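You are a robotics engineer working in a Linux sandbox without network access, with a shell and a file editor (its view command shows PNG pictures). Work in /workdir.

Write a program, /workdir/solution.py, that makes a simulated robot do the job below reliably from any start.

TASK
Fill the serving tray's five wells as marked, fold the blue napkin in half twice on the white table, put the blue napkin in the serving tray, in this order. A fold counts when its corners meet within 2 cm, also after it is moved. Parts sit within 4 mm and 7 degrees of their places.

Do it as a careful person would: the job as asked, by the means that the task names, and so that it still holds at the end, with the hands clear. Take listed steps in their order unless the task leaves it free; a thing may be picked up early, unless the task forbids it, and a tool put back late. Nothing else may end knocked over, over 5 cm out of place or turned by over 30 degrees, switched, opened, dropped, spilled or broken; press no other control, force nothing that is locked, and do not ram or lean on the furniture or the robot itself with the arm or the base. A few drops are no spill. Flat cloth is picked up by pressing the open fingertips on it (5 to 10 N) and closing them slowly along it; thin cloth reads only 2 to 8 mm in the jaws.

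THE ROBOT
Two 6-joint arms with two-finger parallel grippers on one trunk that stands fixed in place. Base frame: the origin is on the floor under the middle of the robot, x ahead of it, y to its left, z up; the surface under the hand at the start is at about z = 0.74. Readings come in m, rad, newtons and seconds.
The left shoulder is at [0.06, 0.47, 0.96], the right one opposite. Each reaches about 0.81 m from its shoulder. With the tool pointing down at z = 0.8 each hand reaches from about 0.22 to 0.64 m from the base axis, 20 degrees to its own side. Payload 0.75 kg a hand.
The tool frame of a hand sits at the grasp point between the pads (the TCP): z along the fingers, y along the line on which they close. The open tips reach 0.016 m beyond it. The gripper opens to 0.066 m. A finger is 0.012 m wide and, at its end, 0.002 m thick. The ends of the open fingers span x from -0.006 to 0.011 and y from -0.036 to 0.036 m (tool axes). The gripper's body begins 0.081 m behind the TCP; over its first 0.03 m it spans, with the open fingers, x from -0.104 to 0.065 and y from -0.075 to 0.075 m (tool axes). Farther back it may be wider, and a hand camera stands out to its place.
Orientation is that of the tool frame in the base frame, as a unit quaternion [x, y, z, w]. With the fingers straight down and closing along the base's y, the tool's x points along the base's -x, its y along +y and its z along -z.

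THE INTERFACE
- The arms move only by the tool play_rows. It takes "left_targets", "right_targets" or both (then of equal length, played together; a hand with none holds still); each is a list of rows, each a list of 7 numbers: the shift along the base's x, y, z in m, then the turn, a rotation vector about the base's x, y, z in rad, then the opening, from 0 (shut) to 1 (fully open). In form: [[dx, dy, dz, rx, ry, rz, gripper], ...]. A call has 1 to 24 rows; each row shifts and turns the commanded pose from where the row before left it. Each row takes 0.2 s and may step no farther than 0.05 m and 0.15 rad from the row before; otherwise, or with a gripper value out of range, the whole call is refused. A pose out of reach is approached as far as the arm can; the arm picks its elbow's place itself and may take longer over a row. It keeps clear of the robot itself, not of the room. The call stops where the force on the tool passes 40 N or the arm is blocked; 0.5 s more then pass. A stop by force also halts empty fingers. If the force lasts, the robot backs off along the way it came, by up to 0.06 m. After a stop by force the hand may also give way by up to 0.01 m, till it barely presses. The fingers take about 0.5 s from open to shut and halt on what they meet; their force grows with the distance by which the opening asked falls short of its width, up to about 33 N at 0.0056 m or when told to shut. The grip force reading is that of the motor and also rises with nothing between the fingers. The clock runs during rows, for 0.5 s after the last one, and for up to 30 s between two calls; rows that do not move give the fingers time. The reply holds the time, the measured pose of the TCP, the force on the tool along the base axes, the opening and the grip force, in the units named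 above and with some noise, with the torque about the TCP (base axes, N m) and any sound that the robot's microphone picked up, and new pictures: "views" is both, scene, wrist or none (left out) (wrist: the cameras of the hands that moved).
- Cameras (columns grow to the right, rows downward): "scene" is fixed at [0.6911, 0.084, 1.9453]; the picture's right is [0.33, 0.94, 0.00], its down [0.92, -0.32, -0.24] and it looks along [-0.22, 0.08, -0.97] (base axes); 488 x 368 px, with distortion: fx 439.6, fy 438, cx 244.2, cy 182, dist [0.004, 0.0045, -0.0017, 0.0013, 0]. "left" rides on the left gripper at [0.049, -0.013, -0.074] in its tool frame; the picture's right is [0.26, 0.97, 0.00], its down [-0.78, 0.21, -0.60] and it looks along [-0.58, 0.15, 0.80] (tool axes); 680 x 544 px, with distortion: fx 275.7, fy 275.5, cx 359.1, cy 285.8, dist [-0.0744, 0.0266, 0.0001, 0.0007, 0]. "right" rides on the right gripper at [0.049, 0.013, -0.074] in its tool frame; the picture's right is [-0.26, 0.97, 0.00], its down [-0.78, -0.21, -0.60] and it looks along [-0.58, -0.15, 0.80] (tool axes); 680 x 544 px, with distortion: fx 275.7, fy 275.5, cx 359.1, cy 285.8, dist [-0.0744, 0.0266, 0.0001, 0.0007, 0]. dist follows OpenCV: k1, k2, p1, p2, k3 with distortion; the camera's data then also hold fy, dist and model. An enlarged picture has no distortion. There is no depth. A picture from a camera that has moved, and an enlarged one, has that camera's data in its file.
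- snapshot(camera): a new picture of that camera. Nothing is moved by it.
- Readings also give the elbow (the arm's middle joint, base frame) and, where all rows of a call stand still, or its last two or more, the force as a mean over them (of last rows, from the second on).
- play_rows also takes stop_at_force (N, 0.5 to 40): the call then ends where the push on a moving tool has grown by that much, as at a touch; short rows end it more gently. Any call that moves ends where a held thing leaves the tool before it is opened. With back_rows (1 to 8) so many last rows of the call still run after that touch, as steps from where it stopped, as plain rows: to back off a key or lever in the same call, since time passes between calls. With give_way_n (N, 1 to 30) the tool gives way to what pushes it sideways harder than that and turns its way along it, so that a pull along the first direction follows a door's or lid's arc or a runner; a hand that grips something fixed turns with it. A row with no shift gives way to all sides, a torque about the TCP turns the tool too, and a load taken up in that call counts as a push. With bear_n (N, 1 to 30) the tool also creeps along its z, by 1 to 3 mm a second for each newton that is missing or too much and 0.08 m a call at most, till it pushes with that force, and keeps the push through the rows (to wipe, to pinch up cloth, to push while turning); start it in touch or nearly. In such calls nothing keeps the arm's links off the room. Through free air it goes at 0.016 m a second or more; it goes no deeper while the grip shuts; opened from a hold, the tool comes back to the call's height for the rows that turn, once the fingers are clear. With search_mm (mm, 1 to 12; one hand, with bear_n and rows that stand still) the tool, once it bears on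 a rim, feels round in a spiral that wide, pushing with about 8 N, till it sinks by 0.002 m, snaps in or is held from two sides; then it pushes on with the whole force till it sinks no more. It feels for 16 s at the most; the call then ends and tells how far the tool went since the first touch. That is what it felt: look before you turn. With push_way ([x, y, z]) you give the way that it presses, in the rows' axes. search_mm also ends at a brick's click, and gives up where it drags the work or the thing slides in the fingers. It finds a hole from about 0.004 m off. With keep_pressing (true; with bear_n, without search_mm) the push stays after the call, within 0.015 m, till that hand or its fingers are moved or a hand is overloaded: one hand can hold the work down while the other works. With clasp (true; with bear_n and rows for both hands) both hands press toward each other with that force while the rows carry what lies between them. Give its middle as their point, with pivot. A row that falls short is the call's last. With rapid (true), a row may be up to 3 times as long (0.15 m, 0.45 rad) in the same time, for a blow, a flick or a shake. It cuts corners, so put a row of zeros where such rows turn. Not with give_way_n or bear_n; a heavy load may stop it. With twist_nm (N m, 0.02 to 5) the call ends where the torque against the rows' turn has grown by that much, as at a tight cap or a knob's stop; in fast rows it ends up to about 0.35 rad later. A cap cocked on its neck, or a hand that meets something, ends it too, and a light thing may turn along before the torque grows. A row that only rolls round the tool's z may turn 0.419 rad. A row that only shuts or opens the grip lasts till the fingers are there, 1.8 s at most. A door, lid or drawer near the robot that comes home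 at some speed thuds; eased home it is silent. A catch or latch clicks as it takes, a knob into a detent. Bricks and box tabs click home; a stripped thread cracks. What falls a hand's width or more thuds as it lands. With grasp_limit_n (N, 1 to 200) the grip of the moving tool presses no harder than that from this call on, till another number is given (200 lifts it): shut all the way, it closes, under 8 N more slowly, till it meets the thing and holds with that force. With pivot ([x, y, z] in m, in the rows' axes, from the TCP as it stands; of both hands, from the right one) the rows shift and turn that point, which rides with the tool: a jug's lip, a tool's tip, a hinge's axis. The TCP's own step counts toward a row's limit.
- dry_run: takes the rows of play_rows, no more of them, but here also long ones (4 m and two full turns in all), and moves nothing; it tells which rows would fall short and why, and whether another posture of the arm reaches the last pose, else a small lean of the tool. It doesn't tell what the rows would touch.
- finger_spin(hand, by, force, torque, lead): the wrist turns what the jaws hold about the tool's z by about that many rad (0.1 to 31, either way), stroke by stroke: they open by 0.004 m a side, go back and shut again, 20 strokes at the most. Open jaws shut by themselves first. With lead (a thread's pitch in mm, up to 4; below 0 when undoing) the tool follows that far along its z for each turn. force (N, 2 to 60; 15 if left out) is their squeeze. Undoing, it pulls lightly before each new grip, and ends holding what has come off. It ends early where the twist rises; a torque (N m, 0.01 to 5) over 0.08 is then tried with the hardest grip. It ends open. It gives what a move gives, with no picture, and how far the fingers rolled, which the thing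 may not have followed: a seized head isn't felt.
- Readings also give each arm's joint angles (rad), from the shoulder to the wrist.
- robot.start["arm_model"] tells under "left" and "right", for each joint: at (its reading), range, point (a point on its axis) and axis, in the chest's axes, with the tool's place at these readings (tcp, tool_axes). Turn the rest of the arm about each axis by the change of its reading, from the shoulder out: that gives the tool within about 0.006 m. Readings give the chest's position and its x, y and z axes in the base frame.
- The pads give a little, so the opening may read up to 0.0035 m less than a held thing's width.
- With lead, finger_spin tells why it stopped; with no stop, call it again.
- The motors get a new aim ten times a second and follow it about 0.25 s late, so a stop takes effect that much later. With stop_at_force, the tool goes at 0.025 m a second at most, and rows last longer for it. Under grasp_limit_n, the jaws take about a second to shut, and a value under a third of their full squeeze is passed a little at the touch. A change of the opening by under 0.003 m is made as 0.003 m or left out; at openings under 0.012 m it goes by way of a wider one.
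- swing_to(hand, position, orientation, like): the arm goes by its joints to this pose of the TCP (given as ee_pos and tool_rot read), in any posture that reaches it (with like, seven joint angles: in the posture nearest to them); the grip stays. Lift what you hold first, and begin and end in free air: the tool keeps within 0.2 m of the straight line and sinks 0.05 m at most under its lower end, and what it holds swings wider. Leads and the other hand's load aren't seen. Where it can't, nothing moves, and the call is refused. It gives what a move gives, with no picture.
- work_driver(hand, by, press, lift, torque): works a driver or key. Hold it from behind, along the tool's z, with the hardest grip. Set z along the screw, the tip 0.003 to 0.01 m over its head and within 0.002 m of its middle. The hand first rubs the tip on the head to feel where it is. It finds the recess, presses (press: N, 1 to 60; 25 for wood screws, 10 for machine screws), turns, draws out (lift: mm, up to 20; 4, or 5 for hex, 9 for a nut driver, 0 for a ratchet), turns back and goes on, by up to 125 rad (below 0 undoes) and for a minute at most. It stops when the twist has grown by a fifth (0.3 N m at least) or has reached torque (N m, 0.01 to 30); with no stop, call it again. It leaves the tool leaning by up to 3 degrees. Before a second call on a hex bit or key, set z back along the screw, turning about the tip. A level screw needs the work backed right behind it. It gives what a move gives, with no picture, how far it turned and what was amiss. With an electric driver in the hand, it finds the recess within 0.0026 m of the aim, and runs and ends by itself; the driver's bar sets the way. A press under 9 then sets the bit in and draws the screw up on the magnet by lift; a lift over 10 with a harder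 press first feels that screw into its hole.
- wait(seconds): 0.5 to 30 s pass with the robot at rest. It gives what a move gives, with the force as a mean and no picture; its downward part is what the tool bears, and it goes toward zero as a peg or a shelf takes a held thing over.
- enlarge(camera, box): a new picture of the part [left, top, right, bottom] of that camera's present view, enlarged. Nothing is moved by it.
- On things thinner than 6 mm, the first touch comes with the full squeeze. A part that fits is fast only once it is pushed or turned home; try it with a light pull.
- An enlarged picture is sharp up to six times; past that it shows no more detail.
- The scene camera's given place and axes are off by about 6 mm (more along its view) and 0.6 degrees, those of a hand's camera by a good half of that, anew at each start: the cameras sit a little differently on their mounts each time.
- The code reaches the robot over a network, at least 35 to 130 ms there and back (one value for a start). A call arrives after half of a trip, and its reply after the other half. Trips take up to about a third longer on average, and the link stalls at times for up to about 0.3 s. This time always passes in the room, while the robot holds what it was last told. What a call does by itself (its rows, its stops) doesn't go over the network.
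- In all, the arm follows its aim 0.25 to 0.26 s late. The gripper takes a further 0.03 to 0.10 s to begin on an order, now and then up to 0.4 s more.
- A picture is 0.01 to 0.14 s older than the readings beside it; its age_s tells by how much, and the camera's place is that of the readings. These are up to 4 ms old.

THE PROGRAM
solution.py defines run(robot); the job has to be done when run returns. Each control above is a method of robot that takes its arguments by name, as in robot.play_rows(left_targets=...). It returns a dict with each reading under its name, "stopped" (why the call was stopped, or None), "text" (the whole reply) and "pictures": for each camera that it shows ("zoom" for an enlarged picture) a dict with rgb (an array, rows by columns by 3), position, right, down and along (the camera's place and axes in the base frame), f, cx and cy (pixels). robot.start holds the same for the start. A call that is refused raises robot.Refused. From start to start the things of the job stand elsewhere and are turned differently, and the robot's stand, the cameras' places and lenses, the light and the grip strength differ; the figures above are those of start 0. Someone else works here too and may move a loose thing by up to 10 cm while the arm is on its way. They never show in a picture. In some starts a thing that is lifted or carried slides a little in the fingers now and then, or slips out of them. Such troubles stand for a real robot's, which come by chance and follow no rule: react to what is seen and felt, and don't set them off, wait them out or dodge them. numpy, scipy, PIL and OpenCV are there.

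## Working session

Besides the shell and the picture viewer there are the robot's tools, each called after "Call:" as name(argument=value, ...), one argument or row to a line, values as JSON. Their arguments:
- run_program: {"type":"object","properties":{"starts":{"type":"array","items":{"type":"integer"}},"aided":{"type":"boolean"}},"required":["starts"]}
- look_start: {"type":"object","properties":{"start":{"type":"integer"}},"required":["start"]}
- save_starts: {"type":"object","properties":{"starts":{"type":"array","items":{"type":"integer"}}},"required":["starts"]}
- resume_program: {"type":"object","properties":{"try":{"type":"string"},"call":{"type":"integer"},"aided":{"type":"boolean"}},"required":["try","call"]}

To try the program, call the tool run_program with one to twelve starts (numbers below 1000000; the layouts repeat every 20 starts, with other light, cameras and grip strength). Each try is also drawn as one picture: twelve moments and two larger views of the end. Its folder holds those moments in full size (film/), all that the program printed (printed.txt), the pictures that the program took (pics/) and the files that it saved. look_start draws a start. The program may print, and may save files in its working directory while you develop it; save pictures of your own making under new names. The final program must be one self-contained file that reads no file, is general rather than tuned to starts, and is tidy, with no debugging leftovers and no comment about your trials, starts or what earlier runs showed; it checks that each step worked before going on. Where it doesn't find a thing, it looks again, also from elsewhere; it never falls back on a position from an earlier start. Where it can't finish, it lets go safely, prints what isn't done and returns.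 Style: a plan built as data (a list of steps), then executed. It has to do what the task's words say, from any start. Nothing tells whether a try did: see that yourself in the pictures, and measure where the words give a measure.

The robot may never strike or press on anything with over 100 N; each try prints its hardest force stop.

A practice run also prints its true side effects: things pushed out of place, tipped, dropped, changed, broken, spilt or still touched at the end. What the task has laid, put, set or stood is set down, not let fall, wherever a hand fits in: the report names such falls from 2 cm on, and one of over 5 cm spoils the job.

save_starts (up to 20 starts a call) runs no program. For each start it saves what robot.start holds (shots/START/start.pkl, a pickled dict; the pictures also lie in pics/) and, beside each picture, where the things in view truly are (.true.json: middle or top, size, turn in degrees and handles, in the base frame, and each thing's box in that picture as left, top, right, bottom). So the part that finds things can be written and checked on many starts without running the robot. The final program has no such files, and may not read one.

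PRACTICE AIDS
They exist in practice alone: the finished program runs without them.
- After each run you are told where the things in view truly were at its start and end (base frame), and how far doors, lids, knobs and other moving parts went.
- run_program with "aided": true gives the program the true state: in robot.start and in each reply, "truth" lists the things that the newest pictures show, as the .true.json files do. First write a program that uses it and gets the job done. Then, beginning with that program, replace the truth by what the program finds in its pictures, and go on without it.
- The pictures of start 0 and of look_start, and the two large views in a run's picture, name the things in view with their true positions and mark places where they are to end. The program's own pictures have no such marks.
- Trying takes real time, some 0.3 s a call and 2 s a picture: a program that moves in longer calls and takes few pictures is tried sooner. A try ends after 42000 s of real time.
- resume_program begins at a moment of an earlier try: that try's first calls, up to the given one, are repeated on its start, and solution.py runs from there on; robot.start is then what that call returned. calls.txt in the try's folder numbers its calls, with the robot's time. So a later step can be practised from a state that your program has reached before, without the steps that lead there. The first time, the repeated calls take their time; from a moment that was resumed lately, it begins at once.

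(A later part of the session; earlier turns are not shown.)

```bash
cd /workdir && cat src/c_cloth_see.py src/z_dev.py
```

```text
# ---------------------------------------------------------------- seeing the napkin

CLOTH_Z = TABLE_Z + 0.0015
CHECK_LOOK = (0.85, 0.52, 0.17, 0.25)
CHECK_PITCH, STRIPE, CHECKS = 0.0603, 0.0133, 6
HALF_SIDE = CHECKS * CHECK_PITCH / 2
WORK_AREA = ((0.16, -0.42), (0.86, 0.62))


class Map:
    """A picture redrawn as seen from straight above, on a level plane; rows run along x and columns along y."""

    def __init__(self, view, low, high, height, cell=0.001):
        self.low, self.cell, self.height = np.array(low[:2], float), cell, height
        axes = [np.arange(a, b, cell) for a, b in zip(low[:2], high[:2])]
        self.points = grid(*axes, [height]).reshape(len(axes[0]), len(axes[1]), 3)
        pixels = view.project(self.points)
        self.seen = view.sees(pixels, 0)
        self.rgb = view.colour(pixels, 0.5) * self.seen[..., None]
        bright = self.rgb[self.seen] if self.seen.any() else np.ones((1, 3))
        self.white = np.median(bright[bright.min(1) >= np.percentile(bright.min(1), 85)], 0)
        self.shade = self.rgb / np.maximum(self.white, 1)

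    def place(self, columns_rows):
        cells = np.asarray(columns_rows, float).reshape(-1, 2)[:, ::-1]
        return np.c_[self.low + cells * self.cell, np.full(len(cells), self.height)]

    def cells(self, points):
        return ((np.asarray(points)[..., :2] - self.low) / self.cell)[..., ::-1]

    def blueness(self):
        red, _, blue = np.moveaxis(self.shade, -1, 0)
        return (blue - red) / (blue + red + 0.1)


def check_edges(plan):
    """The outlines of the napkin's dark squares."""
    dark = plan.blueness() > 0.27
    red = cv2.GaussianBlur(plan.shade[..., 0], (0, 0), 0.8)
    slope = np.stack(np.gradient(cv2.GaussianBlur(red, (0, 0), 1.2))[::-1], -1)
    edges = Edges()
    for outline in cv2.findContours(dark.astype(np.uint8), cv2.RETR_LIST, cv2.CHAIN_APPROX_NONE)[0]:
        if cv2.contourArea(outline) * plan.cell ** 2 < 4e-4:
            continue
        cells = outline[::8, 0].astype(np.float32)
        outward = unit(sample(slope, cells))
        offsets = np.arange(-4, 4.1, 0.25)
        rise = np.maximum(np.gradient(sample(red, cells[:, None] + outward[:, None] * offsets[:, None]), axis=1), 0)
        weights = np.maximum(rise - 0.5 * rise.max(1, keepdims=True), 0) + 1e-9
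        cells = cells + outward * ((weights * offsets).sum(1) / weights.sum(1))[:, None]
        across = np.c_[outward[:, ::-1], np.zeros(len(cells))]
        edges += Edges(plan.place(cells), np.cross(UP, across), [CHECK_LOOK] * len(cells))[rise.sum(1) > 0.2]
    return edges


def flat(point, yaw):
    """A frame on the table."""
    return pose([point[0], point[1], TABLE_Z], turn(UP * yaw))


def rigid_fit(points, places):
    """The level shift and turn that take the points closest to the places."""
    a, b = points - points.mean(0), places - places.mean(0)
    rotation = turn(UP * np.arctan2(np.cross(a, b)[:, 2].sum(), (a * b)[:, :2].sum()))
    return pose(places.mean(0) - rotation @ points.mean(0), rotation)


class Cloth:
    """What a picture shows of the napkin: its outline, the middles of its whole dark squares, and their edges."""

    def __init__(self, view, height=CLOTH_Z, area=WORK_AREA):
        self.plan = plan = Map(view, *area, height)
        self.blue = blue = cv2.GaussianBlur(plan.blueness(), (0, 0), 1.0) * (plan.shade[..., 2] > 0.3)
        cloth = cv2.morphologyEx((blue > 0.045).astype(np.uint8), cv2.MORPH_CLOSE, np.ones((5, 5)))
        labels, count = ndimage.label(cv2.morphologyEx(cloth, cv2.MORPH_OPEN, np.ones((3, 3))))
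        darks = ndimage.sum(blue > 0.27, labels, np.arange(count + 1))
        if darks[1:].max(initial=0) * plan.cell ** 2 < 0.003:
            raise Trouble("the napkin is not in sight")
        mask = ndimage.binary_fill_holes(labels == 1 + darks[1:].argmax())
        self.outline = plan.place(cv2.findContours(mask.astype(np.uint8), cv2.RETR_EXTERNAL, cv2.CHAIN_APPROX_NONE)[0][0])
        self.share = mask.sum() * plan.cell ** 2 / (2 * HALF_SIDE) ** 2
        self.edges = check_edges(plan)
        red = cv2.GaussianBlur(plan.shade[..., 0], (0, 0), 0.8)
        dark = mask & (red < (np.median(red[mask & (blue > 0.27)]) + np.median(red[mask & (blue < 0.2)])) / 2)
        dark = cv2.morphologyEx(dark.astype(np.uint8), cv2.MORPH_OPEN, np.ones((7, 7)))
        _, _, stats, middles = cv2.connectedComponentsWithStats(dark)
        sizes = stats[:, cv2.CC_STAT_AREA] * (plan.cell / (CHECK_PITCH - STRIPE)) ** 2
        self.squares = plan.place(middles[(sizes > 0.8) & (sizes < 1.25)])

    def box(self):
        """The frame of the smallest rectangle round the outline, turned by 45 degrees at most, and its sides."""
        corners = cv2.boxPoints(cv2.minAreaRect(self.outline[:, :2].astype(np.float32)))
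        frame = flat(corners.mean(0), wrap(4 * heading(corners[1] - corners[0])) / 4)
        return frame, np.ptp(apply(inverse(frame), self.outline), axis=0)[:2]

    def blueness_at(self, points):
        return sample(self.blue, self.plan.cells(points))


class Weave:
    """The napkin's own shape, taken while it lies open: where its threads run, in a frame at its middle."""

    def __init__(self, cloth):
        frame, _ = cloth.box()
        if len(cloth.squares) < 30:
            raise Trouble("the napkin is not seen lying open")
        local = apply(inverse(frame), cloth.squares)[:, :2]
        index = np.round((local - (local.min(0) + local.max(0)) / 2) / CHECK_PITCH - 0.5) + 0.5
        self.threads = np.c_[index * CHECK_PITCH, np.zeros(len(index))]
        for axis, way in enumerate(np.eye(3)[:2]):
            beyond = [cloth.squares[index[:, axis] * side > 2] + side * CHECK_PITCH / 2 * frame[:3, axis] for side in (-1, 1)]
            low, high = (np.median(cloth.blueness_at(points)) for points in beyond)
            self.threads += np.sign(low - high) * STRIPE / 2 * way
        self.frame = rigid_fit(self.threads, cloth.squares)
        self.squares = apply(inverse(self.frame), cloth.squares)
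        nearness = self.nearness(self.threads)
        self.weights = np.linalg.solve(nearness + 0.01 * np.eye(len(nearness)), self.squares - self.threads)

    def nearness(self, threads):
        distances = np.linalg.norm(np.reshape(threads, (-1, 1, 3)) - self.threads, axis=2)
        return np.exp(-0.5 * (distances / 0.08) ** 2)

    def at(self, along, across):
        """Where the point that far from the middle, counted along the threads, lies in the napkin's frame."""
        threads = np.stack(np.broadcast_arrays(along, across, 0.0), -1)
        return threads + (self.nearness(threads) @ self.weights).reshape(threads.shape)

    def top_layer(self, cloth, guess, uppermost):
        """The napkin's frame as it lies for the part that is uppermost (a test on thread places), from a guess."""
        own = self.squares[uppermost(self.threads)]
        for reach in (0.029, 0.015, 0.006):
            distances = np.linalg.norm(apply(guess, own)[:, None] - cloth.squares, axis=2)
            matched = distances.min(1, initial=1) < reach
            if matched.sum() < max(2, len(own) / 2):
                raise Trouble("the napkin's top layer does not lie flat")
            guess = rigid_fit(own[matched], cloth.squares[distances.argmin(1)[matched]])
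        return guess


# ---- development aids
import time, os, pickle
np.set_printoptions(precision=1, suppress=True, linewidth=200)
T0 = time.time()
CALLS = [0]
TRUTH = {}
LOG = open("log.txt", "w") if "runs" in os.getcwd() else None
def say(*a): print(*a, file=LOG, flush=True)
def note(*a): say("   ", *a)
def trace(body, reply, plans):
    odd = [l for l in reply["text"].split("\n") if not l.startswith(("left_", "right_", "chest", "t:")) and "joints allow" not in l]
    o = f'[{CALLS[0]}] t={reply["t"]:.1f} ({time.time()-T0:.0f})'
    for arm in plans: o += f' | {arm.name[0]} {1e3*arm.tool[:3,3]} F{arm.force} T{100*arm.torque} w{1e3*arm.width:.1f}'
    say(o, *odd, reply["stopped"] or "")
class Spy:
    def __init__(s, robot):
        s._r = robot; s.start = robot.start; s.Refused = robot.Refused; s.log = [("start", {}, robot.start)]; s._see(robot.start)
    def _see(s, r):
        seen = set()
        for t in r.get("truth") or []:
            if t["name"] not in seen: TRUTH[t["name"]] = t; seen.add(t["name"])
    def __getattr__(s, name):
        def call(**k):
            r = getattr(s._r, name)(**k); CALLS[0] += 1; s._see(r)
            if LOG: pickle.dump((name, k, {a: b for a, b in r.items() if a != "pictures"}), open("calls.pkl", "ab"))
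            return r
        return call
def nap(tag=""):
    t = TRUTH.get("blue napkin")
    if t is None: return
    c = np.array(t["own_corners"]); d = lambda i, j: round(1e3 * np.linalg.norm(c[i] - c[j]))
    say("    NAPKIN", tag, (1e3 * c).round().astype(int).tolist(), t["top_z"], t["lies_open"], "d03 d12 d01 d23 d02 d13", d(0, 3), d(1, 2), d(0, 1), d(2, 3), d(0, 2), d(1, 3)); return c
def start_number():
    import re
    return int(re.search(r"start(\d+)", os.getcwd()).group(1))
```

```bash
cd /workdir && cat dev/base.py dev/scoop.py
```

```text
PARK = {"left": pose([0.24, 0.56, 1.0], pointing_down(0.0)), "right": pose([0.24, -0.50, 1.0], pointing_down(0.0))}
DOWN = [0, 0, -1]
def table_points(low=(0.24, -0.34), high=(0.72, 0.24)):
    return grid([low[0], high[0]], [low[1], high[1]], [TABLE_Z])
def park(body, arms, yaw=0.0):
    body.move({a: [a.leaning(raised(a.tool @ pose([0, 0, -0.03]), max(0, 0.90 - a.tool[2, 3])), spare=0.015), pose(PARK[a.name][:3, 3], pointing_down(yaw * (1 if a.name == "right" else -1)))] for a in arms}, step=0.049)
def look(body, tag, height=CLOTH_Z, points=None):
    c = Cloth(body.scene_view(table_points() if points is None else points), height); nap(tag)
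    f, sides = c.box(); note("seen", 1e3 * f[:2, 3], np.degrees(heading(f[:3, 0])).round(1), 1e3 * sides, round(c.share, 3), len(c.squares)); return c
class Grip:
    def __init__(s, tool, opening, inward=None, sweep=0.0, tilt=(0, 0), hover=0.012):
        s.tool, s.opening, s.inward, s.sweep, s.tilt, s.hover = tool, opening, np.zeros(3) if inward is None else inward, sweep, np.radians(tilt), hover
    def at(s, share):
        """pose when the fingers have come this share of their way"""
        angle = s.tilt[0] + share * (s.tilt[1] - s.tilt[0])
        return nudged(s.tool, np.r_[s.inward * s.sweep * share * s.opening / 2, angle * np.cross(s.inward, UP)], apply(s.tool, TIP))
def pinch(body, cloth, grips, force, tilt=0.9, via=None, lift=0.04, rows=11):
    body.move({a: (via or {}).get(a, []) + [a.leaning(raised(g.at(0), 0.08), g.tool[:3, 1], 0.004)] for a, g in grips.items()}, {a: g.opening for a, g in grips.items()}, rest=1, views="wrist")
    for a in grips: a.take_bearings(body.hand_view(a), lambda eye: cloth.edges)
    goals = {}
    for a, g in grips.items():
        t = g.at(0); out = level(a.bearing(t[:3, 3]))
        goals[a] = nudged(t, np.r_[UP * g.hover - (0.0015 + 0.00045 * force) * out, np.radians(tilt) * np.cross(UP, out)], apply(t, TIP))
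    body.settle(goals, within=(0.0015, 0.006), tries=3)
    body.grip({a: g.opening for a, g in grips.items()}, rows=10, bear_n=force, push_way=DOWN, views="wrist")
    for a, g in grips.items():
        t = g.at(0); e = gap(t, a.tool); note("pressed", a.name, 1e3 * e[:3], np.degrees(e[3:]))
    ways, widths = {}, {}
    for a, g in grips.items():
        widths[a] = list(np.linspace(g.opening, 0.013, rows + 1)[1:]) + [0.0] * 4
        ways[a] = [nudged(a.aim, gap(g.at(0), g.at(1 - w / g.opening))) @ pose([0.001 * ((i + 1) % 2), 0, 0]) for i, w in enumerate(widths[a])]
    body.play(ways, widths, bear_n=force, push_way=DOWN, views="wrist")
    for a, g in grips.items():
        e = gap(g.at(1), a.tool); note("closed", a.name, 1e3 * e[:3], np.degrees(e[3:]), "WIDTH", round(a.width * 1e3, 1))
    nap("closed")
    body.move({a: raised(a.tool, lift) for a in grips}, step=0.02, rest=1, views="wrist")
    for a in grips: a.aim = a.reading
    return all(a.width > 0.0012 for a in grips)
def carry(body, spots, origin, end, length, roll, extra=0.03, over=0.0, ratio=1.18, release=0.02, taut=0.0, hook=None, rolling=False, ridge=0.022):
    rel = {a: inverse(origin) @ t for a, t in spots.items()}
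    rel = {a: pose(t[:3, 3] + [0, np.sign(t[1, 3]) * taut / 2, 0], t) for a, t in rel.items()}
    def at(frame): return {a: a.leaning(frame @ rel[a], frame[:3, 1] if rolling else None, spare=0.012) for a in spots}
    def go(frames, step, **k):
        poses = [at(f) for f in frames]; body.move({a: [p[a] for p in poses] for a in spots}, step=step, **k)
    def back(d, h, r=0.0): return end @ pose([-d, 0, h], turn([0, r, 0]))
    run = ratio * length + extra; high = length + 0.02 + over
    top = raised(pose(origin[:3, 3] + [-0.02, 0, 0], origin), high); start = back(run, high, roll / 2)
    go([between(origin, top, 0.5), top] + [between(top, start, k / 4) for k in range(1, 5)], 0.025, rest=2, views="both"); nap("hanging")
    if hook: hook()
    down = [back(run, length + 0.02, roll / 2)] * (over > 0)
    go(down + [back((run + extra) / 2, length / 2 + 0.017, roll * 0.75), back(extra, 0.014, roll), back(0, 0.004, roll)], 0.018, rest=1)
    for a in spots: a.aim = a.reading
    go([back(0, 0.012, roll)], 0.02, rest=1, views="both"); nap("laid")
    for a in spots: a.aim = a.reading
    body.grip({a: release for a in spots})
    go([back(-ridge, 0.018, roll / 2), back(-ridge - 0.008, 0.05), back(-0.02, 0.1)], 0.015, views="wrist")
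def run(robot):
    try: trial(robot)
    except Trouble as t: say("TROUBLE", t)
    except Exception:
        import traceback; say("CRASH", traceback.format_exc())
        if LOG is None: raise
def corners(): return np.array(TRUTH["blue napkin"]["own_corners"]) * 1e3
def worst(tag):
    if not TRUTH: return 0
    c = corners(); w = np.linalg.norm(c[:, None] - c, axis=2).max(); say("WORST", tag, round(w), (c - c.mean(0)).round().astype(int)[:, :2].tolist()); return w
def fold1(body, end, opening=0.047, taut=0.0, yaw1=0.0, away=False, extra=0.03, twist=0.0, bias=0.0, left_opening=0.047, left_shift=0.0):
    L, R = body.left, body.right
    park(body, (L, R), 0.8); c = look(body, "start"); w = Weave(c); map_truth(c)
    pts = {a: apply(w.frame, w.at(bias + side * twist + left_shift * (side > 0), side * (HALF_SIDE - 0.018))) for a, side in ((L, 1), (R, -1))}
    across = heading(pts[R] - pts[L]); spots = {}
    for a, yaw in ((L, across), (R, across + np.pi)):
        t = tip_at(pts[a], pointing_down(yaw)); spots[a] = a.leaning(t, t[:3, 1], 0.012)
    if not pinch(body, c, {a: Grip(t, left_opening if a is L else opening) for a, t in spots.items()}, 4): raise Trouble("FAILED pinch 1")
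    carry(body, spots, flat((pts[L] + pts[R]) / 2, across - np.pi / 2 + np.pi * away), flat(np.add(end, (L.shift + R.shift)[:2] / 2), np.pi + yaw1 + np.pi * away), 0.181 - opening / 2, np.radians(15), taut=taut, extra=extra)
    return w

SEEN = [np.eye(3)[:2]]
def corner_of(outline, frame, signs, reach=0.035):
    local = apply(inverse(frame), outline)[:, :2] * signs
    near = local[np.linalg.norm(local - local[local.sum(1).argmax()], axis=1) < reach]
    return apply(frame, np.r_[near.max(0) * signs, 0])
def map_truth(c):
    if not TRUTH: return
    f = c.box()[0]; seen = np.array([corner_of(c.outline, f, np.array(s), 0.01)[:2] for s in ((-1, 1), (-1, -1), (1, -1), (1, 1))])
    SEEN[0] = cv2.estimateAffinePartial2D(corners()[:, :2] / 1e3, seen, method=cv2.LMEDS)[0]
    note("truth map residual", 1e3 * (seen_corners()[:, :2] - seen).ravel())
def seen_corners():
    c = corners() / 1e3; return np.c_[np.c_[c[:, :2], np.ones(4)] @ SEEN[0].T, c[:, 2]]
HAND_BOXES = np.array([[[-0.026, -0.076, -0.098], [0.026, 0.076, -0.068]], [[-0.106, -0.023, -0.135], [-0.03, 0.023, -0.092]], [[0.02, -0.03, -0.088], [0.066, 0.03, -0.062]],
                       [[-0.03, -0.03, -0.23], [0.03, 0.03, -0.098]], [[-0.027, -0.06, -0.068], [0.027, 0.06, -0.04]]])
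HAND_POINTS = np.concatenate([grid(*np.linspace(low, high, 5).T) for low, high in HAND_BOXES])
def clearance(one, other):
    p = apply(inverse(one) @ other, HAND_POINTS)[:, None]
    return np.linalg.norm(np.maximum(np.maximum(HAND_BOXES[:, 0] - p, p - HAND_BOXES[:, 1]), 0), axis=2).min()
def keep(name, view):
    pickle.dump({k: (v.astype(np.uint8) if k == "rgb" else v) for k, v in view.__dict__.items() if k != "_blurred"}, open(f"{name}.pkl", "wb"))
def caught(grip_arm, which):
    tip = apply(grip_arm.tool, TIP); c = seen_corners()[which]
    note("corners from the tip", (1e3 * (c - tip)).round().astype(int).tolist(), "width", round(1e3 * grip_arm.width, 1))
    return bool((c[:, 2] > tip[2] - 0.028).all() and (np.linalg.norm(c - tip, axis=1) < 0.05).all())
def approach(body, nears, goals):
    """comes to the goals without turning back, making up for the lag seen on the way"""
    body.move(nears, step=0.02, rest=1)
    ways = {}
    for a, goal in goals.items():
        lag = gap(a.reading, a.aim); note("lag", a.name, 1e3 * lag[:3], np.degrees(lag[3:]))
        ways[a] = straight(a.aim, nudged(a.reading_for(goal), lag), 0.012); ways[a] += ways[a][-1:]
    body.play(ways, views="wrist")
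    for a, goal in goals.items(): e = gap(goal, a.tool); note("arrived", a.name, 1e3 * e[:3], np.degrees(e[3:]))
def dustpan(arm, tip, way, lean, opening):
    """rear fingertip at tip; the fingers lean so that they point along the heading way"""
    ahead = level(way); tilt = turn(np.cross(ahead, UP) * lean)
    return tip_at(tip + tilt @ ahead * opening / 2, tilt @ pointing_down(way - np.pi / 2))
def rear_tip(arm, tool=None, width=None):
    tool = arm.tool if tool is None else tool
    return apply(tool, TIP + [0, -(arm.width if width is None else width) / 2, 0])
def border(outline, point, outward, width=0.008):
    """the outline's outermost place on the line through point along outward"""
    offsets = outline - point; near = abs(offsets @ np.cross(UP, outward)) < width; reach = offsets[near] @ outward
    return point + outward * np.median(reach[reach > reach.max() - 0.006])
def end_frame(outline, along, length=0.11):
    """frame at the far corner of the end that along points to: y along, x across"""
    for _ in range(2):
        part = outline[outline @ along > (outline @ along).max() - length]
        box = cv2.boxPoints(cv2.minAreaRect(part[:, :2].astype(np.float32))); along = level(heading(along) + wrap(4 * (heading(box[1] - box[0]) - heading(along))) / 4)
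    return along
def state(tag, arm, goal, axes):
    say("AT", tag, "tip off", 1e3 * axes @ (rear_tip(arm) - goal), "corners", (1e3 * (seen_corners() - rear_tip(arm) * [1, 1, 0] - UP * TABLE_Z) @ axes.T).round().astype(int).tolist(), "top", TRUTH["blue napkin"]["top_z"], "w", round(1e3 * arm.width, 1))
def glide(body, arm, tools, step, opening=None, force=None):
    coarse = [arm.aim] + body.route(arm, tools, step); angles = np.array([arm.angles_for(t) for t in coarse]); way = []
    for a, b, change in zip(coarse, coarse[1:], abs(np.diff(angles, axis=0)).max(1)):
        count = int(min(5, change // 0.22 + 1)); way += [between(a, b, (i + 1) / count) for i in range(count)]
    way += way[-1:]
    if force: way[-1] = way[-1] @ pose([0.001, 0, 0])
    body.play({arm: way}, None if opening is None else {arm: opening}, views="wrist", **(dict(bear_n=force, push_way=DOWN) if force else {}))
class Hold:
    """a flat grip on the napkin's end: spot is the cloth's point at the fingertips, as it lay"""
    def __init__(s, arm, spot, across, inward, angle):
        s.arm, s.spot, s.across, s.inward = arm, spot, across, inward
        s.flat = dustpan(arm, spot, heading(across) + arm.hand * angle, np.pi / 2, 0)
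    def at(s, point, flip, inward=None):
        """the tool with its tips at the point and the held edge turned up by flip"""
        yaw = 0 if inward is None else heading(inward) - heading(s.inward)
        return tip_at(point, turn(UP * yaw) @ turn(np.cross(UP, s.inward) * np.radians(flip)) @ s.flat[:3, :3])
def scoop(body, arm, c, v, via):
    frame, sides = c.box(); across, inward = frame[:3, 0], frame[:3, 1] * arm.hand; axes = np.array([across, inward, UP]); lean, w = np.radians(v["lean"]), v["opening"]
    middle = frame[:3, 3]; nose = border(c.outline, middle, -across); side = border(c.outline, nose + 0.02 * across, -inward)
    nose = border(c.outline, side + inward * v["entry"], -across)
    far = (c.outline[(c.outline - side) @ inward < 0.05] - nose) @ across; width = far.max(); note("nose", 1e3 * nose, "side", 1e3 * side, "width", 1e3 * width)
    def way(angle): return heading(across) + arm.hand * np.radians(angle)
    first = way(v["first"]); ahead = level(way(v["first"] / 2)); start = nose - 0.014 * ahead
    body.move({arm: via}, {arm: w}); body.swing(arm, dustpan(arm, nose + 0.03 * across + UP * 0.11, way(v["first"] + 14 * (arm.hand < 0)), lean, w), -1)
    body.move({arm: dustpan(arm, nose + 0.02 * across + UP * 0.07, way(v["first"] + 8 * (arm.hand < 0)), lean, w)}, rest=1, views="wrist")
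    arm.take_bearings(body.hand_view(arm), lambda eye: c.edges)
    for h, back in ((0.028, 0.008), (0.010, 0.0)):
        glide(body, arm, [dustpan(arm, start - back * ahead + UP * h, first, lean, w)], 0.02); state("hover", arm, start, axes); arm.aim = arm.reading
    body.grip({arm: w}, rows=7, bear_n=v["force"], push_way=DOWN, views="wrist"); state("down", arm, start, axes)
    floor = rear_tip(arm)[2]
    def low(p, lift=0.0): return p * [1, 1, 0] + UP * (floor + lift)
    under = nose + v["under"] * ahead
    glide(body, arm, [dustpan(arm, low(under, v["dip"]), first, lean, w)], v["step"]); state("in", arm, under, axes)
    def along(a): return border(c.outline, nose + a * across, -inward, 0.012) + inward * (v["depth"] + v["hidden"] * a / 0.18)
    turned = way(v["plough"])
    glide(body, arm, [dustpan(arm, low(under + s * (along(0.045) - under), v["dip"] + s * v["rise"]), first + s * (turned - first), lean, w) for s in np.linspace(0, 1, 11)[1:]], 0.01); state("turned", arm, along(0.045), axes)
    stops = np.linspace(0.045, width - v["from"], 5)[1:]
    glide(body, arm, [dustpan(arm, low(along(a), v["dip"] + v["rise"]), turned, lean, w) for a in stops], v["slide"]); state("slid", arm, along(stops[-1]), axes)
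    grip = v["grip"]
    while grip > v["plough"] and arm.span(dustpan(arm, low(along(stops[-1]), 0.008), way(grip), np.radians(47), 0)) > LONGEST_SPAN - 0.006: grip -= 5
    if grip != v["plough"]:
        note("grip", grip); glide(body, arm, [dustpan(arm, low(along(stops[-1]), v["dip"] + v["rise"]), turned + s * (way(grip) - turned), lean, w) for s in np.linspace(0, 1, 1 + abs(grip - v["plough"]) // 4)[1:]], 0.01); turned = way(grip)
        state("round", arm, along(stops[-1]), axes)
    arm.aim = arm.reading
    spot = rear_tip(arm); widths = list(np.linspace(w, 0.013, 5)[1:]) + [0.0] * 3; shares = [0.3, 0.55, 0.8, 1, 1, 1, 1]
    tools = [dustpan(arm, spot + UP * max(0.002, floor + 0.009 - spot[2]) * s, turned, lean + s * (np.radians(47) - lean), x) for s, x in zip(shares, widths)]
    body.play({arm: [arm.reading_for(t) @ pose([0.001 * (i % 2), 0, 0]) for i, t in enumerate(tools)]}, {arm: widths}, views="wrist"); state("shut", arm, spot, axes)
    return Hold(arm, rear_tip(arm) * [1, 1, 0] + UP * TABLE_Z, across, inward, np.radians(grip))
def lift(body, hold, which):
    arm = hold.arm; bearing = arm.bearing(hold.spot); now = heading(arm.tool[:3, 2])
    slack, lean, back = (0.3, 52, 0.0) if arm.hand > 0 else (0.05, 63, 0.012)
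    glide(body, arm, [dustpan(arm, hold.spot + UP * 0.048 - back * level(bearing), bearing + np.clip(wrap(now - bearing), -slack, slack), np.radians(lean), 0)], 0.02); good = held(arm, which)
    up = arm.leaning(dustpan(arm, hold.spot + UP * 0.10 - 0.01 * hold.inward - back * level(bearing), bearing, np.radians(20), 0), spare=0.015)
    if not body.bend(arm, up, 1, views="wrist"): raise Trouble("wrist not back")
    return good and held(arm, which)
def let_go(body, arm, outward, opening=0.046):
    widths = [0.014, 0.025, 0.036, opening]
    body.play({arm: [nudged(arm.aim, np.r_[outward * (x / 2 + 0.003), 0, 0, 0]) for x in widths]}, {arm: widths}, views="wrist"); nap("opened")
    body.move({arm: [arm.leaning(raised(arm.tool, h), spare=0.004) for h in (0.03, 0.08)]}, step=0.02, views="wrist")
def spread(tag, along):
    c = seen_corners() * 1e3; w = np.linalg.norm(c[:, None] - c, axis=2).max(); axes = np.array([along, np.cross(along, UP), UP])
    say("SPREAD", tag, round(w), ((c - c.mean(0) * [1, 1, 0] - [0, 0, 740]) @ axes.T).round().astype(int).tolist()); return w
def held(arm, which):
    c = seen_corners()[which]; say("HELD", (1e3 * (apply(inverse(arm.tool), c) - TIP)).round().astype(int).tolist(), "w", round(1e3 * arm.width, 1))
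    return arm.width > 0.0008 and (np.linalg.norm(c - rear_tip(arm), axis=1) < 0.11).all() and (c[:, 2] > TABLE_Z + 0.01).all()
def fold2(body, v):
    R = body.right
    for attempt in range(2):
        park(body, (body.left, R) if attempt == 0 else (R,), 0.0); c = look(body, "fold1", TABLE_Z + 0.0035, table_points((0.26, -0.32), (0.6, 0.18))); before = seen_corners(); strip = c; spread("fold1", c.box()[0][:3, 1])
        hold = scoop(body, R, c, v, [pose([0.38, -0.26, 0.92], pointing_down(-0.8))]); spot, across, along = hold.spot, hold.across, hold.inward
        offset = before[[1, 2]].mean(0) - spot; e, d = offset @ across, -offset @ along; note("corner across, depth", 1e3 * e, 1e3 * d)
        def at(s, h, flip): return R.leaning(hold.at(spot + along * s + UP * h, flip, along), spare=0.018)
        if lift(body, hold, [1, 2]): break
        body.move({R: [at(-0.03, 0.06, 80), at(-0.05, 0.012, 70)]}, step=0.02); let_go(body, R, -along); v = {**v, **v["retry"]}
    else: raise Trouble("no flat grip")
    body.move({R: [at(-0.02, 0.16, 75), at(-0.03, 0.205, 80)]}, step=0.025, rest=1, views="wrist"); held(R, [1, 2])
    body.move({R: [at(0.03, 0.185, 85), at(0.07, 0.155, 90)]}, step=0.025, rest=1, views="both")
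    c = look(body, "drawn", TABLE_Z + 0.0035, table_points((0.26, -0.32), (0.6, 0.18))); along = end_frame(c.outline, along); across = np.cross(along, UP); note("heading", np.degrees(heading(along)))
    def goal(): return (seen_corners()[[0, 3]].mean(0) - (e + v["aside"]) * across - (d + v["extra"]) * along) * [1, 1, 0] + UP * TABLE_Z
    spot = goal(); note("goal", 1e3 * spot)
    body.move({R: [at(-0.075, 0.12, 90), at(-0.03, 0.065, (90 + v["last"]) / 2), at(-0.012, 0.035, v["last"])]}, step=0.018, rest=1, views="both"); spread("low", along); R.aim = R.reading; spot = goal()
    body.move({R: at(0, 0.009, v["last"])}, step=0.01, rest=2, views="both"); R.aim = R.reading; state("laid", R, spot, np.array([across, along, UP])); spread("laid", along)
    let_go(body, R, along); park(body, (R,), 0.0)
    c = look(body, "fold2", TABLE_Z + 0.012, table_points((0.26, -0.32), (0.6, 0.1))); spread("fold2", along); return strip, c
def transport(body, c, v):
    L = body.left
    for attempt in range(2):
        hold = scoop(body, L, c, v, [pose([0.38, 0.08, 0.94], pointing_down(-2.4))]); spot, inward = hold.spot, hold.inward; spread("shut", -inward)
        def at(s, h, flip, side=0.0): return L.leaning(hold.at(spot + (inward + side * np.cross(UP, inward)) * s + UP * h, flip, inward), spare=0.008)
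        if lift(body, hold, [0, 1, 2, 3]): break
        body.move({L: [at(-0.02, 0.06, 80), at(-0.04, 0.012, 70)]}, step=0.02); let_go(body, L, -inward); park(body, (L,), 0.0); v = {**v, **v["retry"]}
        c = look(body, "again", TABLE_Z + 0.006, table_points((0.26, -0.32), (0.6, 0.1))); spread("again", -inward)
    else: raise Trouble("no flat grip on four")
    body.move({L: [at(0.0, 0.2, 80), at(0.0, 0.27, 90)]}, step=0.03, rest=1, views="both"); held(L, [0, 1, 2, 3])
    spot, inward = np.array([0.345, 0.09, TABLE_Z]) + L.shift * [1, 1, 0], level(np.radians(-25)); k = -v["skew"]
    body.move({L: at(0.19, 0.26, 90, k)}, step=0.03, rest=1, views="both"); body.scene_view(table_points((0.3, -0.2), (0.6, 0.2)))
    body.move({L: [at(0.18, 0.2, 90, k), at(0.1, 0.1, 80, k), at(0.025, 0.024, 70, k), at(0, 0.012, 70)]}, step=0.018, rest=1, views="both"); L.aim = L.reading; spread("laid", -inward)
    let_go(body, L, -inward); park(body, (L,), 0.0)
    look(body, "moved", TABLE_Z + 0.006, table_points((0.26, -0.2), (0.6, 0.2))); spread("moved", -inward)
```

```bash
cd /workdir && for f in e3a e3b e4 e5; do echo "## $f"; cat dev/$f.py; done; ls runs | sed 's/_start.*//' | uniq -c | tr '\n' ' '
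```

```text
## e3a
def run(robot):
    body = Body(Spy(robot)); L, R = body.left, body.right
    def dry(ways):
        rows = {}
        for a, way in ways.items():
            way = [a.aim] + way
            rows[a.name + "_targets"] = [np.r_[gap(p, q), 0.2].tolist() for p, q in zip(way, way[1:])]
        r = robot.dry_run(**rows); return " ".join(l for l in r["text"].split("\n") if not l.startswith(("left_", "right_", "chest", "t:")))[:230]
    def both(l, r, tag):
        say(tag, round(L.span(l), 3), round(R.span(r), 3), dry({L: [pose([0.3, 0.2, 0.95], l), l], R: [pose([0.36, -0.25, 0.95], r), r]}))
    for d in (0.15, 0.13, 0.11, 0.09):
        for ll, rl in ((10, 10), (15, 15), (25, 10), (25, 25), (35, 35)):
            both(tip_at(np.array([0.33, -0.04, 0.76]), pointing_down(-np.pi / 2, np.radians(ll))), tip_at(np.array([0.33 + d, -0.04, 0.76]), pointing_down(np.pi / 2, np.radians(rl))), f"motors in d{d} {ll} {rl}")
        for ll, rl in ((15, 15), (25, 25)):
            both(tip_at(np.array([0.33, -0.04, 0.76]), pointing_down(np.pi / 2, -np.radians(ll))), tip_at(np.array([0.33 + d, -0.04, 0.76]), pointing_down(-np.pi / 2, -np.radians(rl))), f"motors out d{d} {ll} {rl}")
        both(tip_at(np.array([0.31, -0.05, 0.76]), pointing_down(-np.pi / 2, np.radians(25))), tip_at(np.array([0.31 + d, -0.05, 0.76]), pointing_down(0, 0)), f"far along d{d}")
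        for a in (0, 10, 20, 30):
            l = tip_at(np.array([0.36, d / 2, 0.76]), turn([-np.radians(a), 0, 0]) @ pointing_down(0)); r = tip_at(np.array([0.36, -d / 2, 0.76]), turn([np.radians(a), 0, 0]) @ pointing_down(0))
            both(l, r, f"side by side d{d} {a}")
## e3b
def run(robot):
    body = Body(Spy(robot)); L, R = body.left, body.right
    cam = body.overview.camera[:3, 3]
    body.move({R: pose([0.24, -0.5, 1.0], pointing_down(0))})
    robot.swing_to(hand='left', position=[0.58, 0.10, 1.0], orientation=Rotation.from_matrix(pointing_down(-0.62, np.pi / 2)).as_quat().tolist(), like=[0.62, 0.2, 0, 1.9, 0, -0.6, 0]); body.grip({L: 0.066}); L.aim = L.reading
    for k, (roll, opening) in enumerate(((0, 0.066), (np.pi / 2, 0.066), (0, 0.0))):
        axes = pointing_down(-0.62, np.pi / 2) @ turn([0, 0, roll])
        t = pose([0.58, 0.10, 1.0], axes)
        body.move({L: t}, {L: opening})
        v = body.scene_view(apply(L.tool, grid([-0.13, 0.13], [-0.13, 0.13], [-0.26, 0.04])))
        a, b = np.arange(-0.13, 0.13, 0.0004), np.arange(-0.26, 0.04, 0.0004)
        pts = grid(b, a)
        loc = np.c_[0 * pts[:, 0], pts[:, 1], pts[:, 0]] if k != 1 else np.c_[pts[:, 1], 0 * pts[:, 0], pts[:, 0]]
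        im = v.colour(v.project(apply(L.tool, loc)), 0.3).reshape(len(b), len(a), 3)
        im = np.ascontiguousarray((255 * (im / 255) ** 0.55).astype(np.uint8)[..., ::-1])
        for x in np.arange(-0.12, 0.121, 0.02):
            c = int((x + 0.13) / 0.0004); cv2.line(im, (c, 0), (c, 750), (0, 200, 255) if abs(x) > 1e-6 else (0, 0, 255), 1); cv2.putText(im, f"{x*1e3:.0f}", (c - 14, 14), 0, 0.45, (0, 0, 255))
        for z in np.arange(-0.24, 0.03, 0.02):
            c = int((z + 0.26) / 0.0004); cv2.line(im, (0, c), (650, c), (0, 200, 255), 1); cv2.putText(im, f"{z*1e3:.0f}", (0, c), 0, 0.45, (0, 0, 255))
        cv2.imwrite(f"shape{k}.png", im)
## e4
def trial(robot):
    s = start_number(); body = Body(Spy(robot)); L, R = body.left, body.right; rng = np.random.default_rng(s + 100)
    fold1(body, (0.31, -0.035), shift=(0, 0.002, -0.002)[s % 3])
    park(body, (L, R), 1.6); n = look(body, "fold1", TABLE_Z + 0.003)
    for k, (a, y) in enumerate(((R, -0.075), (L, 0.075), (R, -0.115), (L, 0.07), (R, -0.08))):
        i = s * 5 + k
        force, opening, rows = (3, 6, 10, 16)[i % 4], (0.052, 0.058, 0.065)[i % 3], (7, 17)[(i // 12 + i // 4) % 2]
        inset, angle = rng.choice([0.010, 0.022]), rng.choice([0, 0, 0, 22]); y += rng.uniform(-0.005, 0.005)
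        spot = edge_along(n, np.array([0.40, y, TABLE_Z + 0.003]), level(0)) - [inset, 0, 0]
        t = tip_at(spot, pointing_down(np.pi + np.radians(angle))); t = a.leaning(t, t[:3, 1], 0.012)
        side = 1 if a is L else -1
        via = [pose([0.42, 0.2 * side, 0.9], pointing_down(-2.4 * side))] if k < 2 else []
        body.move({a: via + [a.leaning(raised(t, 0.07))]}, {a: opening}, rest=1, views="wrist")
        if k < 2: a.take_bearings(body.hand_view(a), lambda eye: n.edges)
        out = level(a.bearing(t[:3, 3]))
        body.settle({a: nudged(t, np.r_[UP * 0.012 - 0.002 * out, np.radians(0.9) * np.cross(UP, out)], apply(t, TIP))}, within=(0.002, 0.007), tries=2)
        c0 = corners()
        body.grip({a: opening}, rows=9, bear_n=force, push_way=DOWN, views="wrist"); e = gap(t, a.tool)
        def work(widths, turned=None, **k):
            way = [raised(a.aim if turned is None else turned[j], 1e-4 * ((j + 1) % 2)) for j in range(len(widths))]
            body.play({a: way}, {a: list(widths)}, push_way=DOWN, views="wrist", **k)
        work(list(np.linspace(opening, 0.013, rows + 1)[1:]) + [0.0] * 4, bear_n=force); c1 = corners(); w1 = a.width; w2 = None
        if w1 > 0.007:
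            tip = apply(a.reading, TIP); trick = i % 2
            turned = [nudged(a.aim, np.r_[0, 0, 0, a.aim[:3, 0] * np.radians(min(j + 1, 4) * 7)] if trick else np.r_[0, 0, 0, UP * np.radians(min(j + 1, 4) * 7)], tip) for j in range(9)]
            work([0.017] * 5 + [0.0] * 4, turned, bear_n=3); w2 = (trick, round(1e3 * a.width, 1))
            low = nudged(a.tool, -gap(turned[0], turned[-1]) * 4 / 3, apply(a.tool, TIP))
        else: low = a.tool
        body.move({a: raised(low, 0.045)}, step=0.02, rest=2, views="wrist"); c2 = corners(); w3 = a.width; a.aim = a.reading
        body.move({a: raised(low, 0.004)}, step=0.02)
        body.grip({a: 0.0}, rows=6, bear_n=force, push_way=DOWN)
        work(list(np.linspace(0.013, opening, 8)) + [opening], bear_n=force)
        body.move({a: [raised(t, 0.04), a.leaning(raised(t, 0.09) @ pose([0, 0, 0]))] + [pose([0.42, 0.16 * side, 0.86], t)]}, views="wrist"); c3 = corners()
        d = lambda c: np.array([np.linalg.norm(c[0] - c[1]), np.linalg.norm(c[2] - c[3])])
        say("TRIAL", s, k, a.name[0], f"F{force} o{opening} r{rows} in{inset} a{angle} y{1e3*y:.0f} err", 1e3 * e[:3], np.degrees(e[3:]), "w", round(1e3 * w1, 1), w2, round(1e3 * w3, 1), "gather B,T", d(c0) - d(c1), "lift", d(c1) - d(c2), "left", d(c0) - d(c3))
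## e5
def trial(robot):
    s = start_number(); body = Body(Spy(robot)); L, R = body.left, body.right
    opening, force, rows = [(0.062, 4, (0.018, 0.14)), (0.062, 7, (0.018, 0.14)), (0.062, 5, (0.028, 0.15)), (0.047, 5, (0.018, 0.14))][s % 4]
    mode = s % 3; taut = 0.004 * (s % 12 < 6)
    say("VARIANT", opening, force, rows, mode, taut)
    w = fold1(body, (0.32, -0.063), opening=0.047 if s % 2 else 0.062, taut=taut)
    fold2(body, w, (0.36, 0.0), opening, force, rows, taut=taut)
    park(body, (L, R), 0.8); c = look(body, "fold2", TABLE_Z + 0.007, table_points((0.28, -0.16), (0.6, 0.16)))
    if worst("fold2") > 45: return
    frame, sides = c.box()
    out = frame[:3, :3] @ unit(np.array([[-1.0, 0, 0], [-1, 1, 0], [0, 1, 0]][mode]))
    middle = pose(frame[:3, 3] + UP * 0.003)[:3, 3]; rel = c.outline - middle
    edge = middle + out * (rel[abs(rel @ np.cross(UP, out)) < 0.008] @ out).max()
    yaw = heading(out) + np.pi / 2 * (1 if mode < 2 else -1)
    t = tip_at(edge - out * 0.019, pointing_down(yaw)); t = L.leaning(t, t[:3, 1], 0.025)
    g = Grip(t, 0.05, -out, 0.5, (7, 7), hover=0.022)
    body.move({R: tip_at(np.array([0.44, -0.24, 0.87]), pointing_down(np.radians(80), np.radians(35)))})
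    if not pinch(body, c, {L: g}, 5): return say("FAILED pinch 3")
    t = pose(g.at(1)[:3, 3], g.tool)
    def hook(): body.hand_view(R); body.scene_view(table_points((0.4, -0.1), (0.66, 0.2)))
    carry(body, {L: t}, flat(apply(t, TIP), heading(out)), flat((0.31, 0.06), np.pi), (0.165, 0.225, 0.165)[mode], np.radians(15), extra=0.02, over=(0.05, 0.0, 0.05)[mode], ratio=1.05, release=0.02, hook=hook)
    park(body, (L,)); look(body, "moved", TABLE_Z + 0.007, table_points((0.24, -0.12), (0.62, 0.24))); worst("moved")
      1 002       1 003       1 004       3 005       3 006      12 007      12 008       1 009       1 010       1 011      12 012      12 013      12 014      12 015       1 016       1 017      12 018      12 019      12 020      12 021      12 022      12 023 
```

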